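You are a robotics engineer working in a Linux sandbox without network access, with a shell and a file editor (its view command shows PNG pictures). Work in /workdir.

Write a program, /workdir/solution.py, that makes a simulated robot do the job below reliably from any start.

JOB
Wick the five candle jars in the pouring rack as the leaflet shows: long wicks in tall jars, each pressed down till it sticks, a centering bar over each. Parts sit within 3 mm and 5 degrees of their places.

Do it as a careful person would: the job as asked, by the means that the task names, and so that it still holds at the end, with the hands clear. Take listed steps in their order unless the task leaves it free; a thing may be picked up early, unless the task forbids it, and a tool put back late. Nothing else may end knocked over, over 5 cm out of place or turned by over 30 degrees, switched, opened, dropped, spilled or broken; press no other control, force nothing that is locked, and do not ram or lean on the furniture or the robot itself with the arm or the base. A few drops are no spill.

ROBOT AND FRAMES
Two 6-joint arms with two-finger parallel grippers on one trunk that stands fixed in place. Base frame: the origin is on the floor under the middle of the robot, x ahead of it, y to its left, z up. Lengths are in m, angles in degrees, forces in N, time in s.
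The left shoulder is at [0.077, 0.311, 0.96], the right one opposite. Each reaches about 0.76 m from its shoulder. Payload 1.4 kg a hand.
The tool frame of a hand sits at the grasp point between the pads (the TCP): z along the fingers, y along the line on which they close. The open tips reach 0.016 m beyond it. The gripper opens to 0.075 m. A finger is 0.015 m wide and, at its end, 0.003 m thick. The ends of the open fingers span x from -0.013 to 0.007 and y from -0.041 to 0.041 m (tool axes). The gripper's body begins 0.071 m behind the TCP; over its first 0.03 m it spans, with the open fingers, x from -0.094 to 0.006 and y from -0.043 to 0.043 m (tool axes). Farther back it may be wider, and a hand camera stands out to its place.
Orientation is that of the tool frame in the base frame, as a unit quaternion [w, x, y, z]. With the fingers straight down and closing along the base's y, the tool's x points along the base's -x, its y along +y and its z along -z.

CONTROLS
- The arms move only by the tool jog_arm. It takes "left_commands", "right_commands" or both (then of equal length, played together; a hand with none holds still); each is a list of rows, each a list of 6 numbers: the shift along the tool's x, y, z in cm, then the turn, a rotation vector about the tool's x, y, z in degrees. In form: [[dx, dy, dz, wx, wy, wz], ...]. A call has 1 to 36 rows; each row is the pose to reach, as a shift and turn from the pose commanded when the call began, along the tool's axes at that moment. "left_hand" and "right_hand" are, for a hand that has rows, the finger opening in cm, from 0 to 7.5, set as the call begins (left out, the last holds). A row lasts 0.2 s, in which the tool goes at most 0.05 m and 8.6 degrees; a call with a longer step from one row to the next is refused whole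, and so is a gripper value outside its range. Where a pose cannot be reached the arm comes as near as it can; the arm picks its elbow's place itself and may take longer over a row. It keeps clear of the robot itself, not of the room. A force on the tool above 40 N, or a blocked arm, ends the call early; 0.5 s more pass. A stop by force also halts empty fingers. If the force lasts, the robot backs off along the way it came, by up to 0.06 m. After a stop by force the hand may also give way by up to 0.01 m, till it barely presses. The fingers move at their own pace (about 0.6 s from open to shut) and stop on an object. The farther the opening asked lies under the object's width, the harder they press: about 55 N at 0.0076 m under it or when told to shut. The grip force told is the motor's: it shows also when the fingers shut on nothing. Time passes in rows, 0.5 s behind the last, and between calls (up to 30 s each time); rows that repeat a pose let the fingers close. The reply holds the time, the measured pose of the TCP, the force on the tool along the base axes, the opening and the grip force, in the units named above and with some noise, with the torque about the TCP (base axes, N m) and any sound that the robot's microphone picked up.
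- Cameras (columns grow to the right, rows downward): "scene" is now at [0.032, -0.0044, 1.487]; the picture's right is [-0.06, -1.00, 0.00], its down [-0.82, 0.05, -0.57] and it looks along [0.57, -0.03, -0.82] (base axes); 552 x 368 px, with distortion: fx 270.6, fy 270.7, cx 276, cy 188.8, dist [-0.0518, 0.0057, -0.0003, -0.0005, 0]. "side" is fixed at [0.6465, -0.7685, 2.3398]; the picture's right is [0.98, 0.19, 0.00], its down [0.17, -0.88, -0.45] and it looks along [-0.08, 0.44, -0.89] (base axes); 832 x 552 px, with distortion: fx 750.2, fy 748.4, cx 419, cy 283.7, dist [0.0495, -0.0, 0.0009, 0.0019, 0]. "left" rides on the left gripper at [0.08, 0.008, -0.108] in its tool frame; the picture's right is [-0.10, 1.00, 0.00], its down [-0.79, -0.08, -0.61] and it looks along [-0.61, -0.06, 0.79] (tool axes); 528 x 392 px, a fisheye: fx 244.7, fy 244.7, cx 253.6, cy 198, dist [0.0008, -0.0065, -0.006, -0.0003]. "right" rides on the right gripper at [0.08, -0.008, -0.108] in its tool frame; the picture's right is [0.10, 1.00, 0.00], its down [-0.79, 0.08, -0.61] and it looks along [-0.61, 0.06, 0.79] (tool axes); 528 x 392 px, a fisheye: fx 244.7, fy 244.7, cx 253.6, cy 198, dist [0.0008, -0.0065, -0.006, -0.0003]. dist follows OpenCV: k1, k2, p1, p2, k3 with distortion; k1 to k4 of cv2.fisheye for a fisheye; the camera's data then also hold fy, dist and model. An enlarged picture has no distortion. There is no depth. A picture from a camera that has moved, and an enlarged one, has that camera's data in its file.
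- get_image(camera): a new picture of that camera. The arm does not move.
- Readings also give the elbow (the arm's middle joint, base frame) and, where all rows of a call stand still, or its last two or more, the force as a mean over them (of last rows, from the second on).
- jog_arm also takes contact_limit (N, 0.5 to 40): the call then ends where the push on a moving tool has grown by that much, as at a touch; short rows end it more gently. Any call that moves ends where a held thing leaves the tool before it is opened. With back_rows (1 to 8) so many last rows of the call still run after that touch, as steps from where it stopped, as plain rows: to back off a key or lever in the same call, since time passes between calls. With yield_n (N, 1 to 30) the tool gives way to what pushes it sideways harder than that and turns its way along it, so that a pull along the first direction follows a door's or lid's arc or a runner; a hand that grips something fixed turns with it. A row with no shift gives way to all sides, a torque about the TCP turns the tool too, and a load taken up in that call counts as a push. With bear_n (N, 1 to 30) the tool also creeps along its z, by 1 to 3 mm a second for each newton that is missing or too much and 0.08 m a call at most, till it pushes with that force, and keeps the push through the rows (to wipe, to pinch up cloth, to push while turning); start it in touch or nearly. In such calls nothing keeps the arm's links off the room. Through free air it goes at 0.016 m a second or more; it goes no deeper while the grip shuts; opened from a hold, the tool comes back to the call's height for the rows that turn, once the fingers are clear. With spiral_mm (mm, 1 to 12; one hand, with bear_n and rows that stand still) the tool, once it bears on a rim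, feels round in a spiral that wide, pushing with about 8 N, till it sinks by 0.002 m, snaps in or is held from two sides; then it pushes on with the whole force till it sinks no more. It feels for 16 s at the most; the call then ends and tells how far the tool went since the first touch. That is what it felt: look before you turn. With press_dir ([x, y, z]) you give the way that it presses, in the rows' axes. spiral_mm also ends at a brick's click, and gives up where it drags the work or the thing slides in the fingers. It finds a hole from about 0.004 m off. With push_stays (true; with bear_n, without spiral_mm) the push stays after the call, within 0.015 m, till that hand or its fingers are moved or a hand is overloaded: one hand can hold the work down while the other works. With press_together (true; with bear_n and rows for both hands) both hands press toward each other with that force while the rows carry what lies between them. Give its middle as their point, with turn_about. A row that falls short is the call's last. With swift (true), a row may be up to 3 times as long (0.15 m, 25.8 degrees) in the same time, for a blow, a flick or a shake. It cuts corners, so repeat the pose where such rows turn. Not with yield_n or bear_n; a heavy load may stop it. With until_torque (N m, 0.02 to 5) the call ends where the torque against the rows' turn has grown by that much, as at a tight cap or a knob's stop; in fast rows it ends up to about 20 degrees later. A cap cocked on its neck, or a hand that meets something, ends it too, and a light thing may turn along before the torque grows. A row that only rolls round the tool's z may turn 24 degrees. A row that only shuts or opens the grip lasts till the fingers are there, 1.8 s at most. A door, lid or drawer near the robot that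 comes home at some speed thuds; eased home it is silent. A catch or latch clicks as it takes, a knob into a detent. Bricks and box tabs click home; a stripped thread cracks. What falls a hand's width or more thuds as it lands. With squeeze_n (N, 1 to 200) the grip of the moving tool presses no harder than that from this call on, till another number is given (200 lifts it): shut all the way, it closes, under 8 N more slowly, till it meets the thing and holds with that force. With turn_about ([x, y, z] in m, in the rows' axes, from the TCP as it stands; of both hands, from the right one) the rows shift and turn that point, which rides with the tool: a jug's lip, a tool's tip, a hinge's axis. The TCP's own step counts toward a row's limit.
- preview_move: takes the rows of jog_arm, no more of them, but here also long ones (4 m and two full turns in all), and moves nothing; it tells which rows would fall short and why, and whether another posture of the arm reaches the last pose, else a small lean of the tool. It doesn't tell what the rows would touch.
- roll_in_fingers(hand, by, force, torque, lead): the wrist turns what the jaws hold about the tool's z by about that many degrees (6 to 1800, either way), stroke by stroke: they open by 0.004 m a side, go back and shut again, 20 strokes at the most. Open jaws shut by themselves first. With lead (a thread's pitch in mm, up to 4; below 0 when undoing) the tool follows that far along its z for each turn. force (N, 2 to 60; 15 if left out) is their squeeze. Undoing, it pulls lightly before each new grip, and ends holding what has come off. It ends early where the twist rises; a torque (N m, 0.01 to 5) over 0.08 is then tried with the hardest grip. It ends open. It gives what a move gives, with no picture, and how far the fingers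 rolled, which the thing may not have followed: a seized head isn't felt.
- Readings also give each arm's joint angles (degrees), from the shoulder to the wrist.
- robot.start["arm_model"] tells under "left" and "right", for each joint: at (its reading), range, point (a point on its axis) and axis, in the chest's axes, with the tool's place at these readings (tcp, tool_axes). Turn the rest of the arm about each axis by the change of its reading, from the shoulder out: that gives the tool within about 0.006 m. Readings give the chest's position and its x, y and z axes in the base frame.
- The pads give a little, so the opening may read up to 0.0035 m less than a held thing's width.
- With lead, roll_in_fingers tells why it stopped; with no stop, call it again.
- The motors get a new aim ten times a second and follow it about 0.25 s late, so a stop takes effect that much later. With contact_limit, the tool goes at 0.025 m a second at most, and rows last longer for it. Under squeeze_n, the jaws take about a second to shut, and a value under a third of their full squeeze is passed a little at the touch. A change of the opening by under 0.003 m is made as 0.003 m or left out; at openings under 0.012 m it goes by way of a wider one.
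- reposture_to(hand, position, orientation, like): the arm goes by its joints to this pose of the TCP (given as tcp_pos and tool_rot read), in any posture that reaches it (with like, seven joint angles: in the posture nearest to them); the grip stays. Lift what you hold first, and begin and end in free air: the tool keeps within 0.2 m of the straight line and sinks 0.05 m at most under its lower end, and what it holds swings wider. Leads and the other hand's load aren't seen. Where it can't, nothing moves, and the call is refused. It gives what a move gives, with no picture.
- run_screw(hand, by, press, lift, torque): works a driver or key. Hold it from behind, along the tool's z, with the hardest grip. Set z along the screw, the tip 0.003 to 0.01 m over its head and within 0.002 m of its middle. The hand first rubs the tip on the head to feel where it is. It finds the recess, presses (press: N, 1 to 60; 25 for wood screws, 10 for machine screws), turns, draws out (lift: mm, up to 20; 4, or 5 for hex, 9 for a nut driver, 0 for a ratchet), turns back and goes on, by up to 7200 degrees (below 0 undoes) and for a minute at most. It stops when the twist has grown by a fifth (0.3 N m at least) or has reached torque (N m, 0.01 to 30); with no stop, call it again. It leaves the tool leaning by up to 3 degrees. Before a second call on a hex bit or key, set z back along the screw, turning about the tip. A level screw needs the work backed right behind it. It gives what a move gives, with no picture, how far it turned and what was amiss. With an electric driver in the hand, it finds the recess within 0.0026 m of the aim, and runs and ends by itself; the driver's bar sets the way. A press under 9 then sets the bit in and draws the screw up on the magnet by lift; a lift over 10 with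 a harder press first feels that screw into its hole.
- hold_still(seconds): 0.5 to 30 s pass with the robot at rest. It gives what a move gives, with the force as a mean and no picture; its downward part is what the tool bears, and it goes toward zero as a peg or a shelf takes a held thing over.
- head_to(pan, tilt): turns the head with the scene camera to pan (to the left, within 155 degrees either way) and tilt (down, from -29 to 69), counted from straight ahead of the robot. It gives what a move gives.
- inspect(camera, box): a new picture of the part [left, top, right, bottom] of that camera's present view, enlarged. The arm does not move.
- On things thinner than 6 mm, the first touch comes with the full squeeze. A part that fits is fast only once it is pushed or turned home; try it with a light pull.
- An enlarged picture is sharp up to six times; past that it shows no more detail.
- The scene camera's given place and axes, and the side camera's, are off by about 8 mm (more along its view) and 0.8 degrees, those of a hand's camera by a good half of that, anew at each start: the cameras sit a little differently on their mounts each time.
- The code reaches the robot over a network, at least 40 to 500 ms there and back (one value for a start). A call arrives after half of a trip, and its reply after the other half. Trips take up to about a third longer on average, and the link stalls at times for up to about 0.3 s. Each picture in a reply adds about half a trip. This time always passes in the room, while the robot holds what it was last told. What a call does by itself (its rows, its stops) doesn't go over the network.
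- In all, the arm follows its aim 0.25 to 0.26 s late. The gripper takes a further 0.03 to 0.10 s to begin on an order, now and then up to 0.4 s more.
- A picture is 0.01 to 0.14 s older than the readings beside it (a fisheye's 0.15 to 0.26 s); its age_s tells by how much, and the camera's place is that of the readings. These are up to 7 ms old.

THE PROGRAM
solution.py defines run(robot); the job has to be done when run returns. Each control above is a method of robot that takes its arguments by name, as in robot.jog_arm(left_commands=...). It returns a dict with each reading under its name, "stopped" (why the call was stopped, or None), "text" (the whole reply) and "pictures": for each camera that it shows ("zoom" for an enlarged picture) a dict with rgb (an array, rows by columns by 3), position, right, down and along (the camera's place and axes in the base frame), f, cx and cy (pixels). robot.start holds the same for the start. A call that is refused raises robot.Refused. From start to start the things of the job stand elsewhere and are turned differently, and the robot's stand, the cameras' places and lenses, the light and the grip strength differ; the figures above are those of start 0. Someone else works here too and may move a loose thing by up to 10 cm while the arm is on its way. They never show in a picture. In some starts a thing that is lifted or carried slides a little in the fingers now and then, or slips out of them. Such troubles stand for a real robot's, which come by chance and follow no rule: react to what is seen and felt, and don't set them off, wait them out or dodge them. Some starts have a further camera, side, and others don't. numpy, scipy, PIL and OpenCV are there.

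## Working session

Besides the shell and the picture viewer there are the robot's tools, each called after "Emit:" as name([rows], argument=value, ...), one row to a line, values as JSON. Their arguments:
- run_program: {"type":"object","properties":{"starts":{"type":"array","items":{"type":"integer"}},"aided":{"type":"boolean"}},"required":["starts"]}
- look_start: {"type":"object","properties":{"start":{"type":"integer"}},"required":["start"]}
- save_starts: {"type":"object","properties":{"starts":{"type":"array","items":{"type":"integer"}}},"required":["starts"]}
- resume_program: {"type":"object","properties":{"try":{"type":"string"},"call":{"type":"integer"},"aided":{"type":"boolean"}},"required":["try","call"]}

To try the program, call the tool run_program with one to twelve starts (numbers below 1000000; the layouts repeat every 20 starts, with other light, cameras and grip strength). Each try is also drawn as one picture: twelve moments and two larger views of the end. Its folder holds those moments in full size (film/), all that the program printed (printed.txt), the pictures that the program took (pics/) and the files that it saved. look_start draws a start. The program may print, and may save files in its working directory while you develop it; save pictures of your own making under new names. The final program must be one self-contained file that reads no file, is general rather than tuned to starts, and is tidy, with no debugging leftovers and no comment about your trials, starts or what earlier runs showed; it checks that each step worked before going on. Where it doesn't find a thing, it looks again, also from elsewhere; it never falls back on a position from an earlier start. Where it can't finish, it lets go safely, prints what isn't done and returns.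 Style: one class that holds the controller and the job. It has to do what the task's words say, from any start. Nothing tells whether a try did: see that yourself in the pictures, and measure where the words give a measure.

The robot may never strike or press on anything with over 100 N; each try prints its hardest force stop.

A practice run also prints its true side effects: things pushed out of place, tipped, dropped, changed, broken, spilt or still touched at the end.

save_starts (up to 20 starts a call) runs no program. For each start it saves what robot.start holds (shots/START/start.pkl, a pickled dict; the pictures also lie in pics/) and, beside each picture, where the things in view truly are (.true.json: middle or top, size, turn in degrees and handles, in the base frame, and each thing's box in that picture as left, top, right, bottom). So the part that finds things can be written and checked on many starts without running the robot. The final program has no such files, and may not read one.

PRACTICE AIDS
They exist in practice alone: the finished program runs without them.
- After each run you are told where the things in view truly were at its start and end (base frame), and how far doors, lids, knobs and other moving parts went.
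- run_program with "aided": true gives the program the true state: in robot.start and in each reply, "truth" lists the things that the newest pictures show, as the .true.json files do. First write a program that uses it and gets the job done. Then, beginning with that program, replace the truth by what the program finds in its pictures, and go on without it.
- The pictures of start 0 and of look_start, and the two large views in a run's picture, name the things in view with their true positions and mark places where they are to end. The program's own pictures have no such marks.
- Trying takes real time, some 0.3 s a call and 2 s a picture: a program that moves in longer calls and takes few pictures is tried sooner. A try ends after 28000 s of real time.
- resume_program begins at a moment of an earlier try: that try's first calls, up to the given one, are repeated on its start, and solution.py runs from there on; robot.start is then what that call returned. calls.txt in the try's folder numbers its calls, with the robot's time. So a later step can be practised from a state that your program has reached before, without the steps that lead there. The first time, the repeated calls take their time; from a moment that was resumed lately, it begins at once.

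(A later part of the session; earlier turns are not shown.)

```bash
cd /workdir && wc -l src/*.py && cat src/a_head.py
```

```text
   562 src/a_head.py
   165 src/b_vision.py
   314 src/c_filter.py
    71 src/d_track.py
   244 src/e_move.py
   329 src/f_find.py
   177 src/g_plan.py
   284 src/h_handle.py
   139 src/i_job.py
  2285 total
"""Wick five candle jars in the pouring rack: jars, then wicks, then centering bars.

One Kalman filter holds the reading errors of both arms, the mounts of the hand
cameras and the pose of every part. It is fed by fitting edge models of the parts
to enlarged hand-camera pictures. The filter's world frame is the base frame,
shifted so that the top of the work board lies exactly at z = BOARD.
"""
import copy
import itertools
import time
from collections import Counter
from types import SimpleNamespace

import cv2
import numpy as np
from scipy.ndimage import gaussian_filter1d
from scipy.spatial import ConvexHull, cKDTree
from scipy.spatial.transform import Rotation

HANDS = ("left", "right")
OTHER = {"left": "right", "right": "left"}
JOINTS = [0, 1, 3, 4, 5, 6]             # the six joints among the seven readings
UP = np.array([0.0, 0.0, 1.0])
MM = 0.001
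DEG = np.pi / 180

# Sizes (m). Each part's origin is the middle of its foot (the board's, of its top), z up.
BOARD, BOARD_THICKNESS, BOARD_HALF = 0.75, 0.011, (0.168, 0.378)
TABLE = BOARD - BOARD_THICKNESS
RACK_HALF = (0.195, 0.039)
RACK_PLATE, RACK_PITCH, RING_TOP = 0.008, 0.078, 0.02
RING_OUTER, RING_MOUTH, RING_INNER, RING_INNER_TOP = 0.0329, 0.0274, 0.0255, 0.018
JAR_RADIUS, JAR_WALL, JAR_FLOOR = 0.025, 0.0031, 0.009
RING_BEVEL, LIP_BEVEL, BASE_BEVEL, TIP_BEVEL = 0.0007, 0.0013, 0.002, 0.0008
RECESS_MOUTH, RECESS_RADIUS, RECESS_FLOOR = 0.0124, 0.0094, 0.006       # takes the wick's tab
JAR_HEIGHT = {"short": 0.048, "tall": 0.066}
JAR_WEIGHT = {"short": 1.0, "tall": 1.2}                                # N
WICK_HEIGHT = {"short": 0.074, "tall": 0.092}
WICK_RADIUS, TAB_RADIUS, TAB_THICKNESS = 0.0015, 0.009, 0.001
COLLAR_RADIUS, COLLAR_FOOT, COLLAR_TOP = 0.0026, 0.003, 0.006
BAR_HALF = (0.033, 0.008)
BAR_UNDERSIDE, BAR_TOP, BAR_HOLE, BAR_BEVEL = 0.005, 0.013, 0.00225, 0.00015
FOOT_INNER, FOOT_CHAMFER = 0.0259, 0.0014
KINDS = ("jar", "wick", "bar")          # in the order of the leaflet's steps
LEAFLET_ORDER = ("short", "tall", "short", "tall", "short")     # of the jars along the rack
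ROLLS = {"jar": (0, 90, 180), "wick": (0, 96), "bar": (0, 90, 180)}     # tilts (degrees) at which they rest
STATION_ORDER = (0, 2, 4, 1, 3)         # low jars first: that leaves the hand most room
STAND_FRONT, STAND_TOP, SHOULDER_RADIUS = 0.16, 0.862, 0.06     # the robot's own body

# The range of each thing's colour, as the logarithm of red over blue.
WARMTH = {"rack": (-0.25, 0.18), "board": (0.22, 0.75), "tall jar": (-1.1, -0.18), "short jar": (0.09, 0.42),
          "wick": (-0.25, 0.24), "bar": (0.58, 1.4)}
FAIR_FIT, SURE_FIT = 0.5, 0.75          # shares of a model's edges found in a picture
NUDGE, SLIDE = (2.5 * MM, 3 * DEG), (6 * MM, 10 * DEG)   # how far a part may move unnoticed
LENS_FIELD = np.array([205, 185])       # pixels about a hand camera's axis that are worth enlarging
OPEN_BY = 0.014                         # the open fingers' room around a part
PICK_RISE = 0.045                       # how far above a grip the hand waits and looks
LEAST_BEND = 18 * DEG                   # of an elbow
PRESS_FORCES = (5, 10, 14, 17, 20, 23, 26, 29)      # N, raised till a wick sticks
GIVE = 0.33 * MM                        # per N: how far a pressing hand bends beyond what its motors tell
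SNAP, POP = "snap", "pop"               # the sounds of a wick that sticks, and of one that comes off
# How a part is lowered into the mouth of its seat: how far, in what steps, and how exactly.
ENTRY = {"jar": (MM, 3 * MM, 0.8 * MM), "wick": (3 * MM, 4 * MM, 1.2 * MM), "bar": (5 * MM, 1.5 * MM, 0.6 * MM)}
PATIENCE = 7                            # failed tries at one step of the job
STOP_COST = 2.5                         # of putting a part down on the way

# A finger in the tool frame, its pad at y = 0: the edges that its hand's camera sees, and
# sections (z, x of its back, thickness) from the tip to the root.
FINGER_OUTER_EDGE = np.array([(5.44, 2.83, 15), (5.71, 7.69, -13.3), (5.73, 22.55, -49)]) * MM
FINGER_BACK_EDGE = np.array([(-17.85, 0.06, 0), (-45.1, 1.88, -30)]) * MM
FINGER_TIP_EDGE = np.array([(4.25, 0.6, 16), (4.25, 1.4, 16)]) * MM
FINGER_SECTIONS = np.array([(16.3, -4, 3), (-13.3, -31, 8), (-34, -51, 17), (-49, -88, 23),
                            (-73, -94, 24)]) * MM

# An arm's share of the filter's state, and how well each entry is known at first.
OFFSET, SAG, BASE, TIP, MOUNT, PLAY = (slice(0, 6), slice(6, 10), slice(10, 16),
                                       slice(16, 19), slice(19, 25), slice(25, 31))
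PLAY_SPREAD = np.array([0.5 * MM] * 3 + [0.1 * DEG] * 3)
ARM_SPREAD = np.r_[np.array([1, 1.2, 1.2, 3, 2.5, 3]) * DEG, np.array([0.8, 1.0, 1.6, 2]) * DEG,
                   [12 * MM] * 3, [0.3 * DEG] * 3, [0.6 * MM] * 3,
                   [4.5 * MM] * 3, [0.5 * DEG] * 3, PLAY_SPREAD]
STIFFNESS = np.array([80, 80, 80, 12, 10, 10])          # of the joints, N m per radian
USUAL_SAG = np.array([2.3, -2.0, 5.5, 6.5]) * DEG       # per metre of lever


# ---------------------------------------------------------------- geometry

def unit(v):
    return v / np.maximum(np.linalg.norm(v, axis=-1, keepdims=True), 1e-12)


def turn(vector):
    """The rotation matrix of a rotation vector."""
    return cv2.Rodrigues(np.asarray(vector, float))[0]


def frame(position=(0, 0, 0), rotation=None):
    pose = np.eye(4)
    pose[:3, 3] = position
    if rotation is not None:
        pose[:3, :3] = rotation
    return pose


def inverse(pose):
    return frame(-pose[:3, :3].T @ pose[:3, 3], pose[:3, :3].T)


def carry(pose, points):
    return np.asarray(points) @ pose[..., :3, :3].swapaxes(-1, -2) + pose[..., None, :3, 3].squeeze(
        -2 if pose.ndim == 2 else ())


def nudged(pose, twist):
    """A pose shifted, and turned about its own origin, along its parent's axes."""
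    return frame(pose[:3, 3] + twist[:3], turn(twist[3:]) @ pose[:3, :3])


def shifted(poses, shift):
    poses = poses.copy()
    poses[..., :3, 3] += shift
    return poses


def twist_between(start, end):
    rotation = Rotation.from_matrix(end[:3, :3] @ start[:3, :3].T)
    return np.r_[end[:3, 3] - start[:3, 3], rotation.as_rotvec()]


def between(start, end, shift, angle):
    """Poses on the straight way from start to end, in steps no longer than given."""
    twist = twist_between(start, end)
    count = int(max(np.linalg.norm(twist[:3]) / shift, np.linalg.norm(twist[3:]) / angle)) + 1
    return [nudged(start, twist * step / count) for step in range(1, count + 1)]


def waypoints(legs, extra):
    """Some of the poses of a path, and one more."""
    return sum(legs, [])[::-3] + [extra]


def capped(vector, length):
    return vector * min(1, length / max(np.linalg.norm(vector), 1e-12))


def lever(arm):
    """Maps a twist about one point to the same motion about a point `arm` away."""
    matrix = np.eye(6)
    matrix[:3, 3:] = np.cross(np.eye(3), arm).T
    return matrix


def twice(rotation):
    return np.kron(np.eye(2), rotation)


def tilt_of(pose):
    return np.arccos(np.clip(pose[2, 2], -1, 1))


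def yaw_of(pose):
    return np.arctan2(pose[1, 0], pose[0, 0])


def level_frame(position, yaw=0.0):
    return frame(position, turn(UP * yaw))


def tool_frame(position, heading, lean):
    """Fingers down, the camera looking along `heading`, the tips leaning that way by `lean`."""
    return frame(position, turn(UP * heading) @ turn([0, np.pi - lean, 0]))


def way_out(tool):
    """The direction nearest to up in which open fingers slide off what lies between them."""
    return unit(UP - tool[:3, 1] * tool[2, 1])


def extent(twist):
    """How far a twist shifts, and how far it turns."""
    return np.linalg.norm(twist.reshape(2, 3), axis=1)


def convex(corners):
    """A convex solid as its corners and bounding planes."""
    corners = np.array(corners, float)
    return corners, np.unique(ConvexHull(corners).equations.round(6), axis=0)


def block(xs, ys, zs):
    return convex(list(itertools.product(xs, ys, zs)))


def finger(side):
    return [convex([(x, side * y, z) for z, back, thickness in pair
                    for x in (back, 0.006) for y in (0, thickness)])
            for pair in zip(FINGER_SECTIONS, FINGER_SECTIONS[1:])]


FINGERS = {side: finger(side) for side in (-1, 1)}
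PALM = [block((-0.094, 0.006), (-0.05, 0.05), (-0.101, -0.071)),
        block((-0.094, -0.010), (-0.036, 0.036), (-0.27, -0.101))]
CAMERA_BODY = [block((0.072, 0.106), (-0.022, 0.022), (-0.134, -0.100)),
               block((-0.02, 0.08), (-0.014, 0.014), (-0.126, -0.108))]
BAR_BODY = block((-BAR_HALF[0], BAR_HALF[0]), (-BAR_HALF[1], BAR_HALF[1]), (BAR_UNDERSIDE, BAR_TOP))
BOARD_BODY = block((-BOARD_HALF[0], BOARD_HALF[0]), (-BOARD_HALF[1], BOARD_HALF[1]),
                   (-BOARD_THICKNESS, 0))
# Balls (x, y, z, radius) in the tool frame that cover a hand.
HAND_BALLS = np.array([(-0.01, 0, -0.015, 0.05), (-0.044, 0, -0.085, 0.08), (0.03, 0, -0.117, 0.03),
                       (0.09, 0, -0.117, 0.035), (-0.044, 0, -0.17, 0.055)])


def hand_solids(opening, camera=True):
    """The hand as (solid, its shift in the tool frame)."""
    solids = [(solid, np.array([0, side * opening / 2, 0]))
              for side in (-1, 1) for solid in FINGERS[side]]
    return solids + [(solid, np.zeros(3)) for solid in PALM + (CAMERA_BODY if camera else [])]


def hand_gaps(tools, opening, points, most=0.02):
    """How far, up to `most`, each of a stack of tool poses keeps the hand from the points."""
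    gaps = np.full(len(tools), most)
    if len(tools) and len(points):
        points = points[cKDTree(tools[:, :3, 3]).query(points)[0] < 0.25]
        local = ((points - tools[:, None, :3, 3]) @ tools[:, :3, :3]).astype(np.float32)
        which, near = np.nonzero(np.abs(local[..., 1]) < max(0.05, opening / 2 + 0.025) + most)
        local = local[which, near]
        for (corners, planes), shift in hand_solids(opening):
            boxed = ((local > corners.min(0) + shift - most)
                     & (local < corners.max(0) + shift + most)).all(1)
            outside = ((local[boxed] - shift) @ planes[:, :3].T + planes[:, 3]).max(1)
            np.minimum.at(gaps, which[boxed], outside)
    return gaps


def hand_corners(opening):
    return np.vstack([corners + shift for (corners, _), shift in hand_solids(opening)])


def hidden_by_solid(eye, points, planes, margin):
    """Which sight lines pass through a convex solid grown by `margin`."""
    start = planes[:, :3] @ eye + planes[:, 3] - margin
    rate = (points - eye) @ planes[:, :3].T
    rate[np.abs(rate) < 1e-12] = 1e-12
    crossing = -start / rate
    enter = np.where(rate < 0, crossing, 0).max(1)
    leave = np.where(rate > 0, crossing, 1).min(1)
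    return np.maximum(enter, 0) < np.minimum(leave, 1)


def hidden_by_stand(eyes, points):
    """Which sight lines pass through the plate that the robot's arms stand on."""
    ahead = np.maximum(points[..., 0] - eyes[..., 0], 1e-6)
    height = eyes[..., 2] + (points[..., 2] - eyes[..., 2]) * (STAND_FRONT - eyes[..., 0]) / ahead
    return (eyes[..., 0] < STAND_FRONT) & (height < STAND_TOP)


def hidden_by_tube(eye, points, inner, outer, low, high):
    """Which sight lines pass through the wall of an upright tube."""
    ray = points - eye
    rise = np.where(np.abs(ray[:, 2]) < 1e-9, 1e-9, ray[:, 2])
    ends = np.sort([(low - eye[2]) / rise, (high - eye[2]) / rise], axis=0)
    enter, leave = np.maximum(ends[0], 0), np.minimum(ends[1], 1)
    flat = ray[:, :2]
    nearest = np.clip(-(flat @ eye[:2]) / np.maximum((flat ** 2).sum(1), 1e-12), enter, leave)
    near, first, last = (np.linalg.norm(eye[:2] + t[:, None] * flat, axis=1)
                         for t in (nearest, enter, leave))
    return (enter < leave) & (near < outer) & (np.maximum(first, last) > inner)


def hidden_by_part(part, eye, points, own):
    """Which points (in the part's frame) the part hides; `own` for points on its own edges."""
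    grow = -0.9 * MM if own else 0.7 * MM
    if part.kind == "jar":
        top = part.height + (-0.6 * MM if own else grow)
        return (hidden_by_tube(eye, points, JAR_RADIUS - JAR_WALL - grow, JAR_RADIUS + grow, MM, top)
                | hidden_by_tube(eye, points, -1, JAR_RADIUS + grow, MM, RECESS_FLOOR - MM))
    if part.kind == "wick":
        return hidden_by_tube(eye, points, -1, WICK_RADIUS + grow, 0, part.height + grow)
    if part.kind == "bar":
        return hidden_by_solid(eye, points, BAR_BODY[1], -0.3 * MM if own else grow)
    if part.kind == "board":
        return hidden_by_solid(eye, points, BOARD_BODY[1], -3 * MM)
    walls = ((RING_INNER, RING_INNER_TOP), (RING_MOUTH, RING_TOP))
    return np.any([hidden_by_tube(eye - seat, points - seat, inner - grow, RING_OUTER + grow, MM, top + grow / 2)
                   for seat in map(ring_seat, range(5)) for inner, top in walls], axis=0)


def ring_seat(index):
    return np.array([(index - 2) * RACK_PITCH, 0, 0])


# ---------------------------------------------------------------- edge models
# A row is a point, its tangent, the radius of the rounding whose outline is seen
# there, and two directions: the edge shows if the eye lies towards either of them.

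def circle_edge(radius, z, count, rounding=0.0, outward=0.0, upward=1.0, middle=(0, 0, 0)):
    angle = (np.arange(count) + 0.5) * 2 * np.pi / count
    radial = np.c_[np.cos(angle), np.sin(angle), 0 * angle]
    facing = outward * radial + upward * UP
    return np.c_[middle + radius * radial + z * UP, np.cross(UP, radial),
                 np.full(count, rounding), facing, facing]


def line_edge(start, end, count, rounding=0.0, faces=((0, 0, 0), (0, 0, 0))):
    start, end = np.array(start, float), np.array(end, float)
    points = start + np.outer((np.arange(count) + 0.5) / count, end - start)
    return np.c_[points, np.tile(np.r_[unit(end - start), rounding, faces[0], faces[1]], (count, 1))]


def rod_edges(radius, low, high, count):
    return [line_edge(UP * low, UP * high, count, side * radius) for side in (-1, 1)]


def block_edges(low, high, spacing):
    low, high, axes, edges = np.array(low), np.array(high), np.eye(3), []
    for a, b, c in ((0, 1, 2), (1, 2, 0), (2, 0, 1)):
        for i, j in itertools.product((0, 1), repeat=2):
            start = low + (high - low) * (axes[b] * i + axes[c] * j)
            length = high[a] - low[a]
            edges.append(line_edge(start, start + axes[a] * length, max(2, round(length / spacing)),
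                                   faces=(axes[b] * (2 * i - 1), axes[c] * (2 * j - 1))))
    return edges


def rack_edges():
    edges = block_edges((-RACK_HALF[0], -RACK_HALF[1], 0), (*RACK_HALF, RACK_PLATE), 0.012)
    edges = [edge for edge in edges if edge[0, 2] > RACK_PLATE - 1e-6]
    for seat in map(ring_seat, range(5)):
        edges += [circle_edge(RING_OUTER - RING_BEVEL, RING_TOP - RING_BEVEL, 44, -RING_BEVEL, middle=seat),
                  circle_edge(RING_MOUTH, RING_TOP, 24, middle=seat),
                  circle_edge(RING_INNER, RING_INNER_TOP, 44, outward=-1, upward=1, middle=seat),
                  circle_edge(RING_INNER, RACK_PLATE, 24, outward=-1, upward=-0.25, middle=seat)]
    return edges


def board_edges():
    return block_edges(BOARD_BODY[0].min(0), BOARD_BODY[0].max(0), 0.006)


def jar_edges(height):
    inner, lip, foot = JAR_RADIUS - JAR_WALL, LIP_BEVEL, BASE_BEVEL
    return [circle_edge(JAR_RADIUS - lip, height - lip, 80, -lip, outward=-1, upward=0.1),
            circle_edge(inner + lip, height - lip, 80, lip, outward=1, upward=0.1),
            circle_edge(inner, JAR_FLOOR, 36, outward=-1, upward=0),
            circle_edge(RECESS_MOUTH, JAR_FLOOR, 24),
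            circle_edge(RECESS_RADIUS, RECESS_FLOOR, 16),
            circle_edge(JAR_RADIUS - foot, foot, 40, -foot, outward=1, upward=0),
            circle_edge(JAR_RADIUS - foot, foot, 40, foot, outward=-1, upward=-0.1),
            *rod_edges(JAR_RADIUS, 0.002, height - 0.002, 14)]


def wick_edges(height):
    return [circle_edge(TAB_RADIUS, TAB_THICKNESS, 48, outward=-1, upward=0),
            circle_edge(TAB_RADIUS, TAB_THICKNESS / 2, 48, outward=1, upward=0),
            circle_edge(WICK_RADIUS - TIP_BEVEL, height - TIP_BEVEL, 20, -TIP_BEVEL, outward=-1, upward=0),
            *rod_edges(COLLAR_RADIUS, COLLAR_FOOT, COLLAR_TOP, 3),
            *rod_edges(WICK_RADIUS, COLLAR_TOP + 0.002, height - 0.001, round(height / 0.003))]


def bar_edges():
    (length, width), cut = BAR_HALF, FOOT_CHAMFER
    edges = block_edges(np.array([-length, -width, BAR_UNDERSIDE]) + BAR_BEVEL,
                        np.array([length, width, BAR_TOP]) - BAR_BEVEL, 0.0025)
    for low, high in ((-length, -FOOT_INNER), (FOOT_INNER, length)):
        sides = block_edges((low, -width, cut), (high, width, BAR_UNDERSIDE), 0.0018)
        sole = block_edges((low + cut, cut - width, 0), (high - cut, width - cut, cut), 0.0025)
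        edges += [edge for edge in sides if edge[0, 2] < BAR_UNDERSIDE - 1e-6]
        edges += [np.c_[edge[:, :7], np.tile(-UP, (len(edge), 2))] for edge in sole if edge[0, 2] < 1e-6]
    return edges + [circle_edge(BAR_HOLE, BAR_TOP, 20),
                    circle_edge(BAR_HOLE, BAR_UNDERSIDE, 20, upward=-1)]


def numbered(edges):
    """Edges as one table, each row ending in the number of its edge."""
    return np.vstack([np.c_[edge, np.full(len(edge), number)] for number, edge in enumerate(edges)])


RING_ZONE = circle_edge(RING_OUTER + 0.012, 0, 12)[:, :3]


def finger_edges(opening):
    edges = []
    for side in (-1, 1):
        for line, count in ((FINGER_OUTER_EDGE, 20), (FINGER_BACK_EDGE, 16), (FINGER_TIP_EDGE, 3)):
            line = (line + [0, opening / 2, 0]) * [1, side, 1]
            edges += [line_edge(start + 0.08 * (end - start), end - 0.08 * (end - start), count)
                      for start, end in zip(line, line[1:])]
    return edges


def outline(edges, eye):
    """Where the edges are seen from `eye`, and which of them face it."""
    middle, tangent, rounding = edges[:, :3], edges[:, 3:6], edges[:, 6:7]
    sight = middle - eye
    facing = np.minimum((sight * edges[:, 7:10]).sum(1), (sight * edges[:, 10:13]).sum(1)) <= 0
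    across = sight - tangent * (sight * tangent).sum(1, keepdims=True)
    sine = np.minimum(np.abs(rounding) / np.linalg.norm(across, axis=1, keepdims=True), 0.99)
    across = unit(across)
    points = (middle + rounding * np.sqrt(1 - sine ** 2) * np.cross(tangent, across)
              - np.abs(rounding) * sine * across)
    return points, facing


def surface_points(kind, height):
    """Points on a part's surface, for keeping clear of it."""
    if kind == "jar":
        rings = [circle_edge(JAR_RADIUS, z, 24) for z in np.linspace(0, height, 6)]
    elif kind == "wick":
        rings = [circle_edge(TAB_RADIUS, 0, 8), line_edge((0, 0, 0), UP * (height + 0.003), 16)]
    elif kind == "bar":
        rings = block_edges((-BAR_HALF[0], -BAR_HALF[1], 0), (*BAR_HALF, BAR_TOP), 0.008)
    elif kind == "board":
        rings = [edge for edge in board_edges() if edge[0, 2] > -1e-6]
    else:
        rings = [circle_edge(RING_OUTER, height, 24, middle=ring_seat(k)) for k in range(5)]
        rings += block_edges((-RACK_HALF[0], -RACK_HALF[1], 0), (*RACK_HALF, RACK_PLATE), 0.015)
    return np.vstack(rings)[:, :3]


def colour_points(kind, height):
    """Points at which a part shows its own colour from any side."""
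    if kind == "jar":
        return np.vstack([circle_edge(0.016, z, 4)[:, :3] for z in np.linspace(0.008, height - 0.005, 3)])
    if kind == "wick":
        return circle_edge(0.006, TAB_THICKNESS, 8)[:, :3]
    (length, width), z = {"bar": (BAR_HALF, 0.009), "rack": (RACK_HALF, RACK_PLATE), "board": (BOARD_HALF, 0)}[kind]
    return np.array([(x * length, y * width, z) for x in np.linspace(-0.85, 0.85, 6) for y in (-0.5, 0.5)])


def name_of(kind, size):
    return f"{size} {kind}" if kind in ("jar", "wick") else kind


def new_part(kind, size=None):
    height = {"jar": JAR_HEIGHT.get(size), "wick": WICK_HEIGHT.get(size),
              "bar": BAR_TOP, "rack": RING_TOP, "board": 0.0}[kind]
    edges = {"jar": lambda: jar_edges(height), "wick": lambda: wick_edges(height),
             "bar": bar_edges, "rack": rack_edges, "board": board_edges}[kind]()
    name = name_of(kind, size)
    part = SimpleNamespace(kind=kind, size=size, name=name, height=height, edges=numbered(edges),
                           skin=surface_points(kind, height), swatch=colour_points(kind, height),
                           warmth=WARMTH.get(name) or WARMTH[kind], round=kind in ("jar", "wick"),
                           weight=JAR_WEIGHT[size] if kind == "jar" else 0.0)
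    part.grips = grips(part) if kind in KINDS else []
    return part


def symmetries(part):
    """Turns about a part's axis that leave it looking the same."""
    count = 2 if part.kind == "bar" else 24
    return np.array([level_frame((0, 0, 0), 2 * np.pi * k / count) for k in range(count)])


def nearest_spin(part, pose):
    """The turn about its axis, of those that leave a part looking the same, that is nearest to a pose's."""
    yaw = yaw_of(pose)
    return level_frame((0, 0, 0), yaw if part.round else np.pi * round(yaw / np.pi))


def attitudes(kind, fallen):
    """The ways in which a part may stand, or lie if `fallen`: rolls about its x axis and yaws to try."""
    standing, lying = {
        "jar": ([(0, [0]), (18, range(0, 360, 36))], [(90, range(0, 360, 15)), (180, [0])]),
        "wick": ([(0, [0])], [(96, range(0, 360, 4))]),
        "bar": ([(0, range(0, 180, 6)), (180, range(0, 180, 6))], [(90, range(0, 360, 6))])}[kind]
    return standing + lying * fallen


def resting(part, attitude, spot):
    """The pose of a part, turned as `attitude`, that lies on a level top with its middle over `spot`."""
    lowest = (part.skin @ attitude.T)[:, 2].min()
    return frame(spot - UP * lowest - attitude[:, 2] * [1, 1, 0] * part.height / 2, attitude)


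def settled(part, pose):
    """The pose into which a part tips when it is let go on the board in this one."""
    tilt = tilt_of(pose)
    roll = min(np.array(ROLLS[part.kind]) * DEG, key=lambda roll: abs(roll - tilt))
    attitude = turn(unit(np.cross(UP, pose[:3, 2])) * (roll - tilt)) @ pose[:3, :3]
    return resting(part, attitude, np.array([*carry(pose, UP * part.height / 2)[:2], BOARD]))


def grips(part):
    """Ways to hold a part: the tool's pose in the part's frame, the width held and a cost."""
    if part.kind == "jar":
        spots = [(UP * (part.height - depth), 0, 2 * JAR_RADIUS, 0.004, cost)
                 for depth, cost in ((0.014, 0), (0.008, 0.5))]
    elif part.kind == "wick":
        spots = [(UP * (part.height - depth), 0, 2 * WICK_RADIUS, along, cost)
                 for depth, along, cost in ((0.011, 0.005, 0), (0.012, 0.0135, 1.5), (0.03, 0.013, 2))]
    else:
        middle = (BAR_UNDERSIDE + BAR_TOP) / 2
        spots = [((x, 0, middle), heading, width, along, cost + extra)
                 for x, heading, width, cost in ((0, 0, 2 * BAR_HALF[1], 0), (-0.013, 0, 2 * BAR_HALF[1], 0.8),
                                                 (0.013, 0, 2 * BAR_HALF[1], 0.8),
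                                                 (0, np.pi / 2, 2 * BAR_HALF[0], 0.4))
                 for along, extra in ((0.0100, 0), (0.0125, 0.3), (0.0145, 0.8))]
    ways = []
    for point, heading, width, along, cost in spots:
        pad = frame([(0.016 - along) / 3, 0, -along])
        tools = np.array([tool_frame(point, heading, lean) @ pad
                          for lean in np.arange(-180, 180, 5) * DEG])
        tools = tools[hand_gaps(tools, width + 0.012, part.skin) > 0.004]
        ways.append(SimpleNamespace(tools=tools, width=width, cost=cost))
    return ways


# ---------------------------------------------------------------- arm kinematics

def arm_geometry(start, hand):
    """The joints' axes in the base frame, with the arm stretched ahead at right angles."""
    model = start["arm_model"][hand]
    chest = frame(start["chest position"], np.array(start["chest axes"]).T)
    tool = frame(model["tcp"], Rotation.from_matrix(np.array(model["tool_axes"]).T).as_matrix())
    arm = SimpleNamespace(zero=np.radians(model["at"])[JOINTS], tool=chest @ tool,
                          limits=np.radians(model["range"])[JOINTS],
                          points=carry(chest, np.array(model["point"])[JOINTS]),
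                          axes=unit(np.array(model["axis"])[JOINTS] @ chest[:3, :3].T))
    zero = np.radians([0, 0, 90, 0, 90, 0])
    arm.tool, arm.points, arm.axes = forward(arm, zero)
    arm.zero = zero
    return arm


def forward(arm, joints):
    """The tool's pose, and a point and the direction of each joint's axis."""
    moved, points, axes = np.eye(4), [], []
    for point, axis, angle in zip(arm.points, arm.axes, joints - arm.zero):
        points.append(carry(moved, point))
        axes.append(moved[:3, :3] @ axis)
        rotation = turn(axis * angle)
        moved = moved @ frame(point - rotation @ point, rotation)
    return moved @ arm.tool, np.array(points), np.array(axes)


def backward(arm, poses):
    """Joint angles (elbow up) for a stack of tool poses, and how far the elbow is bent."""
    points = arm.points
    wrist_home = np.array([points[4, 0], points[0, 1], points[5, 2]])
    wrist = poses[:, :3, :3] @ carry(inverse(arm.tool), wrist_home) + poses[:, :3, 3]
    swing = np.arctan2(wrist[:, 1] - points[0, 1], wrist[:, 0] - points[0, 0])
    unswing = Rotation.from_rotvec(-np.outer(swing, UP)).as_matrix()
    change = unswing @ poses[:, :3, :3] @ arm.tool[:3, :3].T
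    pitch = np.arctan2(-change[:, 2, 0], change[:, 0, 0])
    pitch = np.where(pitch < -np.pi / 2, pitch + 2 * np.pi, pitch)
    side = np.arcsin(np.clip(change[:, 1, 0], -1, 1))
    roll = np.arctan2(-change[:, 1, 2], change[:, 1, 1])
    flat = points[:, 0] + 1j * points[:, 2]
    upper, lower = flat[2] - flat[1], flat[3] - flat[2]
    radius = np.hypot(*(wrist[:, :2] - points[0, :2]).T)
    span = (points[0, 0] + radius + 1j * wrist[:, 2] - flat[1]
            - (wrist_home[0] + 1j * wrist_home[2] - flat[3]) * np.exp(-1j * pitch))
    cosine = (abs(span) ** 2 - abs(upper) ** 2 - abs(lower) ** 2) / (2 * abs(upper) * abs(lower))
    bend = np.arccos(np.clip(cosine, -1, 1))
    elbow = np.maximum(bend, LEAST_BEND) + np.angle(lower / upper)
    shoulder = np.angle((upper + lower * np.exp(-1j * elbow)) / span)
    signs = np.sign(arm.axes[range(6), [2, 1, 1, 1, 2, 0]])
    joints = arm.zero + signs * np.c_[swing, shoulder, elbow, pitch - shoulder - elbow, side, roll]
    return joints, bend
```

```bash
cd /workdir && cat src/g_plan.py && cat /tmp/t.py && cat dev/ck.py
```

```text
    # ------------------------------------------------------------ planning

    def rate_holds(self, hand, part, pose, tools, opening, rise, obstacles):
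        """For each grip: the cost of holding the part with it at `pose`, and the tool's pose."""
        options = (pose @ symmetries(part))[None] @ tools[:, None]
        flat = options.reshape(-1, 4, 4)
        cost = np.full(len(flat), np.inf)
        index = np.nonzero(flat[:, 2, 2] < -np.cos(75 * DEG))[0]
        room = np.minimum(self.joints_for(hand, flat[index])[1],
                          self.joints_for(hand, shifted(flat[index], UP * rise))[1])
        index, room = index[room > 2 * DEG], room[room > 2 * DEG]
        corners = hand_corners(opening)
        above, around = self.room_gaps(carry(flat[index], corners), pose[0, 3])
        tips = corners[:, 2] > 0
        gap = np.minimum(above[:, ~tips].min(1), around.min(1))
        grace = 2 * MM * (part.parent in HANDS)     # a grip may have turned out a little unlike its plan
        fine = (above[:, tips].min(1) > 1.2 * MM - grace) & (gap > 3 * MM - grace)
        index, room = index[fine], room[fine]
        gap = np.minimum(gap[fine], hand_gaps(flat[index], opening, obstacles, 0.016))
        arm, lean = self.arms[hand], np.arccos(-flat[index, 2, 2].clip(-1, 1))
        unseen = hidden_by_stand((flat[index] @ arm.mount)[:, :3, 3], pose[:3, 3] - [0.015, 0, 0])
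        across = np.abs(np.arctan2(*(pose[:3, 3] - arm.points[0])[1::-1]))
        cost[index] = np.where(gap > 2.5 * MM - grace, 0, np.inf) + (
            2 * np.maximum(1 - room / (12 * DEG), 0) ** 2 + 5 * np.maximum(1 - gap / 0.016, 0) ** 3
            + (lean / (50 * DEG)) ** 2 + 2 * unseen + max(across / DEG - 60, 0) / 8)
        for side, tool in self.mishaps:
            change = np.abs(flat - tool)[:, :3]
            cost += 1.5 * (side == hand) * (change[..., :3].max((1, 2)) < 0.4) * (change[..., 3].max(1) < 0.03)
        cost = cost.reshape(options.shape[:2])
        best = cost.argmin(1)
        return cost.min(1), options[np.arange(len(best)), best]

    def holds(self, part, pose, rise, without=None):
        """For each hand and kind of grip, the costs and tool poses of `rate_holds`."""
        obstacles = self.obstacles(but=[part, without])
        return {(hand, number): self.rate_holds(hand, part, pose, way.tools, way.width + OPEN_BY,
                                                rise, obstacles)
                for hand in HANDS for number, way in enumerate(part.grips)}

    @staticmethod
    def best_move(part, first, second):
        """The cheapest way to take a part with one of the first holds to one of the second."""
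        (hand, number), total = min(((key, first[key][0] + second[key][0] + part.grips[key[1]].cost)
                                     for key in first), key=lambda option: option[1].min())
        best = total.argmin()
        return SimpleNamespace(part=part, cost=total[best], hand=hand, width=part.grips[number].width,
                               tool=first[hand, number][1][best], stop=None)

    def free_spots(self, part, count):
        """Places on the board with room to put a part down, the handiest first."""
        grid = np.array(list(itertools.product(np.linspace(-1, 1, 12), np.linspace(-1, 1, 30), [0])))
        spots = carry(self.where(self.board), grid * (np.r_[BOARD_HALF, 0] - 0.04))
        others = self.obstacles(but=[part, self.board])
        room = cKDTree(others[:, :2]).query(spots[:, :2])[0] - np.abs(part.skin[:, :2]).max()
        reach = np.max([np.linalg.norm((spots - arm.points[0])[:, :2], axis=1)
                        for arm in self.arms.values()], axis=0)
        score = np.minimum(room, 0.045) - 0.25 * np.maximum(reach - 0.45, 0)
        chosen = []
        for spot in spots[np.argsort(-score)][room[np.argsort(-score)] > 0.012]:
            if len(chosen) < count and all(np.linalg.norm(spot - other) > 0.045 for other in chosen):
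                chosen.append(spot)
        return chosen

    def laid_down(self, part, attitude):
        """Poses in which a part could be put down on the board, turned as `attitude`."""
        upright = attitude[2, 2] > 0.999
        yaws = [0] if upright and part.round else np.arange(0, 180 if upright else 360, 22.5) * DEG
        return [resting(part, turn(UP * yaw) @ attitude, spot) for spot in self.free_spots(part, 5) for yaw in yaws]

    def plan_stop(self, part, there=None):
        """The cheapest move of a part to a free place on the board, on its way to one of the holds `there`.

        It is put down upright if it can be. Else it is put down less far turned, at a place
        from which it can be turned on; a bar may be let go a little early, to tip the rest of the way.
        """
        here, best = self.holds(part, self.where(part), PICK_RISE), None
        for roll in ROLLS[part.kind]:
            further = roll - tilt_of(self.where(part)) / DEG
            if further > 45 or (best is not None and np.isfinite(best.cost)):
                break
            onward = {}
            for short in (0, 15) if part.kind == "bar" and further < -45 else (0,):
                for stop in self.laid_down(part, turn([(roll + short) * DEG, 0, 0])):
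                    halfway = self.holds(part, stop, PICK_RISE)
                    after = self.holds(part, settled(part, stop), PICK_RISE) if short else halfway
                    rest = STOP_COST + short / 15 + (min(self.best_move(part, after, there).cost, 12) if there else 0)
                    move = self.best_move(part, here, halfway)
                    move.cost, move.stop = move.cost + rest, stop
                    best = move if best is None or move.cost < best.cost else best
                    for key, (cost, _) in halfway.items():
                        onward[key] = (np.minimum(onward.get(key, [np.inf])[0], cost + rest), None)
            there = onward
        return best

    def plan_move(self, kind, station):
        """The next move that brings a part to a station: straight there, or to the board first.

        If there is none, the move takes another part out of the way.
        """
        goal, rise = self.place_of(kind, station), self.way_in(kind, station) + 0.02
        parts, strays = self.spares(kind, station), self.strays(station)
        for stray in strays:
            if len(strays) == 1 and any(stray is part for part in parts):
                parts = strays
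            elif np.isfinite((move := self.plan_stop(stray)).cost):
                return move
        ends = [self.holds(part, goal, rise) for part in parts]
        moves = [self.best_move(part, self.holds(part, self.where(part), PICK_RISE), there)
                 for part, there in zip(parts, ends)]
        reachable = any(np.isfinite(cost).any() for cost, _ in ends[0].values())
        for part, there in zip(parts, ends):
            if reachable and min(move.cost for move in moves) > STOP_COST + 1 + 2 * (len(moves) > len(parts)):
                moves.append(self.plan_stop(part, there))
        best = min(moves, key=lambda move: move.cost)
        if np.isfinite(best.cost):
            return best
        for part in parts:
            for other in self.blockers(part, *((self.where(part), PICK_RISE) if reachable else (goal, rise))):
                if np.isfinite((move := self.plan_stop(other)).cost):
                    return move
        parts[0].sure = False
        raise RuntimeError(f"no hand can bring a {parts[0].name} to its place")

    def blockers(self, part, pose, rise):
        """The loose parts that cost most of the ways to hold a part at a pose, the worst first."""
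        def ways(without):
            return sum(np.isfinite(cost).sum() for cost, _ in self.holds(part, pose, rise, without).values())

        now = ways(None)
        gains = [(ways(other) - now, other) for other in self.loose_parts()
                 if other is not part and np.linalg.norm((self.where(other) - pose)[:3, 3]) < 0.15]
        return [other for gain, other in sorted(gains, key=lambda option: -option[0]) if gain > 0.2 * now]

    def spares(self, kind, station):
        """The loose parts that would do for a station."""
        return [part for part in self.loose_parts() if part.name == name_of(kind, LEAFLET_ORDER[station])]

    def strays(self, station):
        """The loose parts that lie in or on a station, the highest first."""
        middle = carry(self.where(self.rack), ring_seat(station))
        return sorted((part for part in self.loose_parts()
                       if np.linalg.norm((self.outline_of(part) - middle)[:, :2], axis=1).min() < RING_MOUTH),
                      key=lambda part: -self.outline_of(part)[:, 2].max())

    @staticmethod
    def seat(kind, station):
        """Where a part of this kind belongs, in the frame of the rack."""
        height = {"jar": 0, "wick": RECESS_FLOOR, "bar": JAR_HEIGHT[LEAFLET_ORDER[station]] - BAR_UNDERSIDE}
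        return level_frame(ring_seat(station) + UP * (RACK_PLATE + height[kind]), np.pi / 2)

    @staticmethod
    def way_in(kind, station):
        """How far a part goes down from where it first meets its seat."""
        size = LEAFLET_ORDER[station]
        return {"jar": RING_TOP - RACK_PLATE, "wick": JAR_HEIGHT[size] - RECESS_FLOOR,
                "bar": WICK_HEIGHT[size] + RECESS_FLOOR - JAR_HEIGHT[size]}[kind]

    def place_of(self, kind, station, rise=0.0):
        """The world pose of a part that is `rise` above its seat, going by what carries it."""
        pose, placed = shifted(self.where(self.rack) @ self.seat(kind, station), UP * rise), self.stations[station]
        if kind == "wick":
            pose[:2, 3] = self.where(placed["jar"])[:2, 3]
        if kind == "bar":
            wick = self.where(placed["wick"])
            along = min(pose[2, 3] + BAR_UNDERSIDE - wick[2, 3], placed["wick"].height)
            pose[:2, 3] = carry(wick, UP * along)[:2]
        return pose

    def seat_error(self, part, station):
        """How far a part is shifted, and turned, from its place at a station."""
        seat = self.where(self.rack) @ self.seat(part.kind, station)
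        return extent(twist_between(seat @ nearest_spin(part, inverse(seat) @ self.where(part)), self.where(part)))

    def has_entered(self, part, station):
        """Whether a part is so near its place at a station that it needn't be lifted again."""
        return all(self.seat_error(part, station) < (6 * MM, 25 * DEG if part.kind == "bar" else 6 * DEG))
import sys;sys.path[:0]=['dev','.']
from ck import *
w=ck('015_start7',883);w.mishaps=[]
for _ in range(5):
    t=time.time();m=w.plan_move('bar',3);show(w,m);print(time.time()-t)
    if m.stop is None:break
    hold=inverse(w.where(m.part))@m.tool
    c,tl=w.rate_holds(m.hand,m.part,m.stop,hold[None],m.width+OPEN_BY,.02,w.obstacles(but=[m.part]));print('   put',c,tstr(tl[0]))
    w.add_part(m.part,settled(m.part,m.stop),[MM]*3+[DEG]*3)
from vw import *
import glob
def f1(v):return '('+' '.join(f'{x:.1f}' for x in v)+')'
def pstr(T): return f"{f1(T[:3,3]*1000)} t{tilt_of(T)/DEG:.1f} y{yaw_of(T)/DEG:.1f}"
def tstr(T):
    return f"{f1(T[:3,3]*1000)} head{np.arctan2(T[0,1]*-1,T[1,1])/DEG:.0f} lean{np.arcsin(T[2,0])/DEG:.0f} side{np.arcsin(T[2,1])/DEG:.0f}"
def ck(run,tag):
    w=CandleWicker(SimpleNamespace(start=pickle.load(open(f'runs/{run}/start.pkl','rb'))))
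    d,_,n=pickle.load(open(f'runs/{run}/ck/{tag}.pkl','rb'));models=w.models;w.__dict__.update(d);w.models=models
    for p in w.parts:
        if p.grips:p.grips=[m for m in models[p.kind] if m.size==p.size][0].grips
    return w
def show(w,m):print(m.hand,m.part.name,pstr(w.where(m.part)),f'cost {m.cost:.1f} width {m.width*1000:.0f}',tstr(m.tool),'stop '+pstr(m.stop) if m.stop is not None else '')
```

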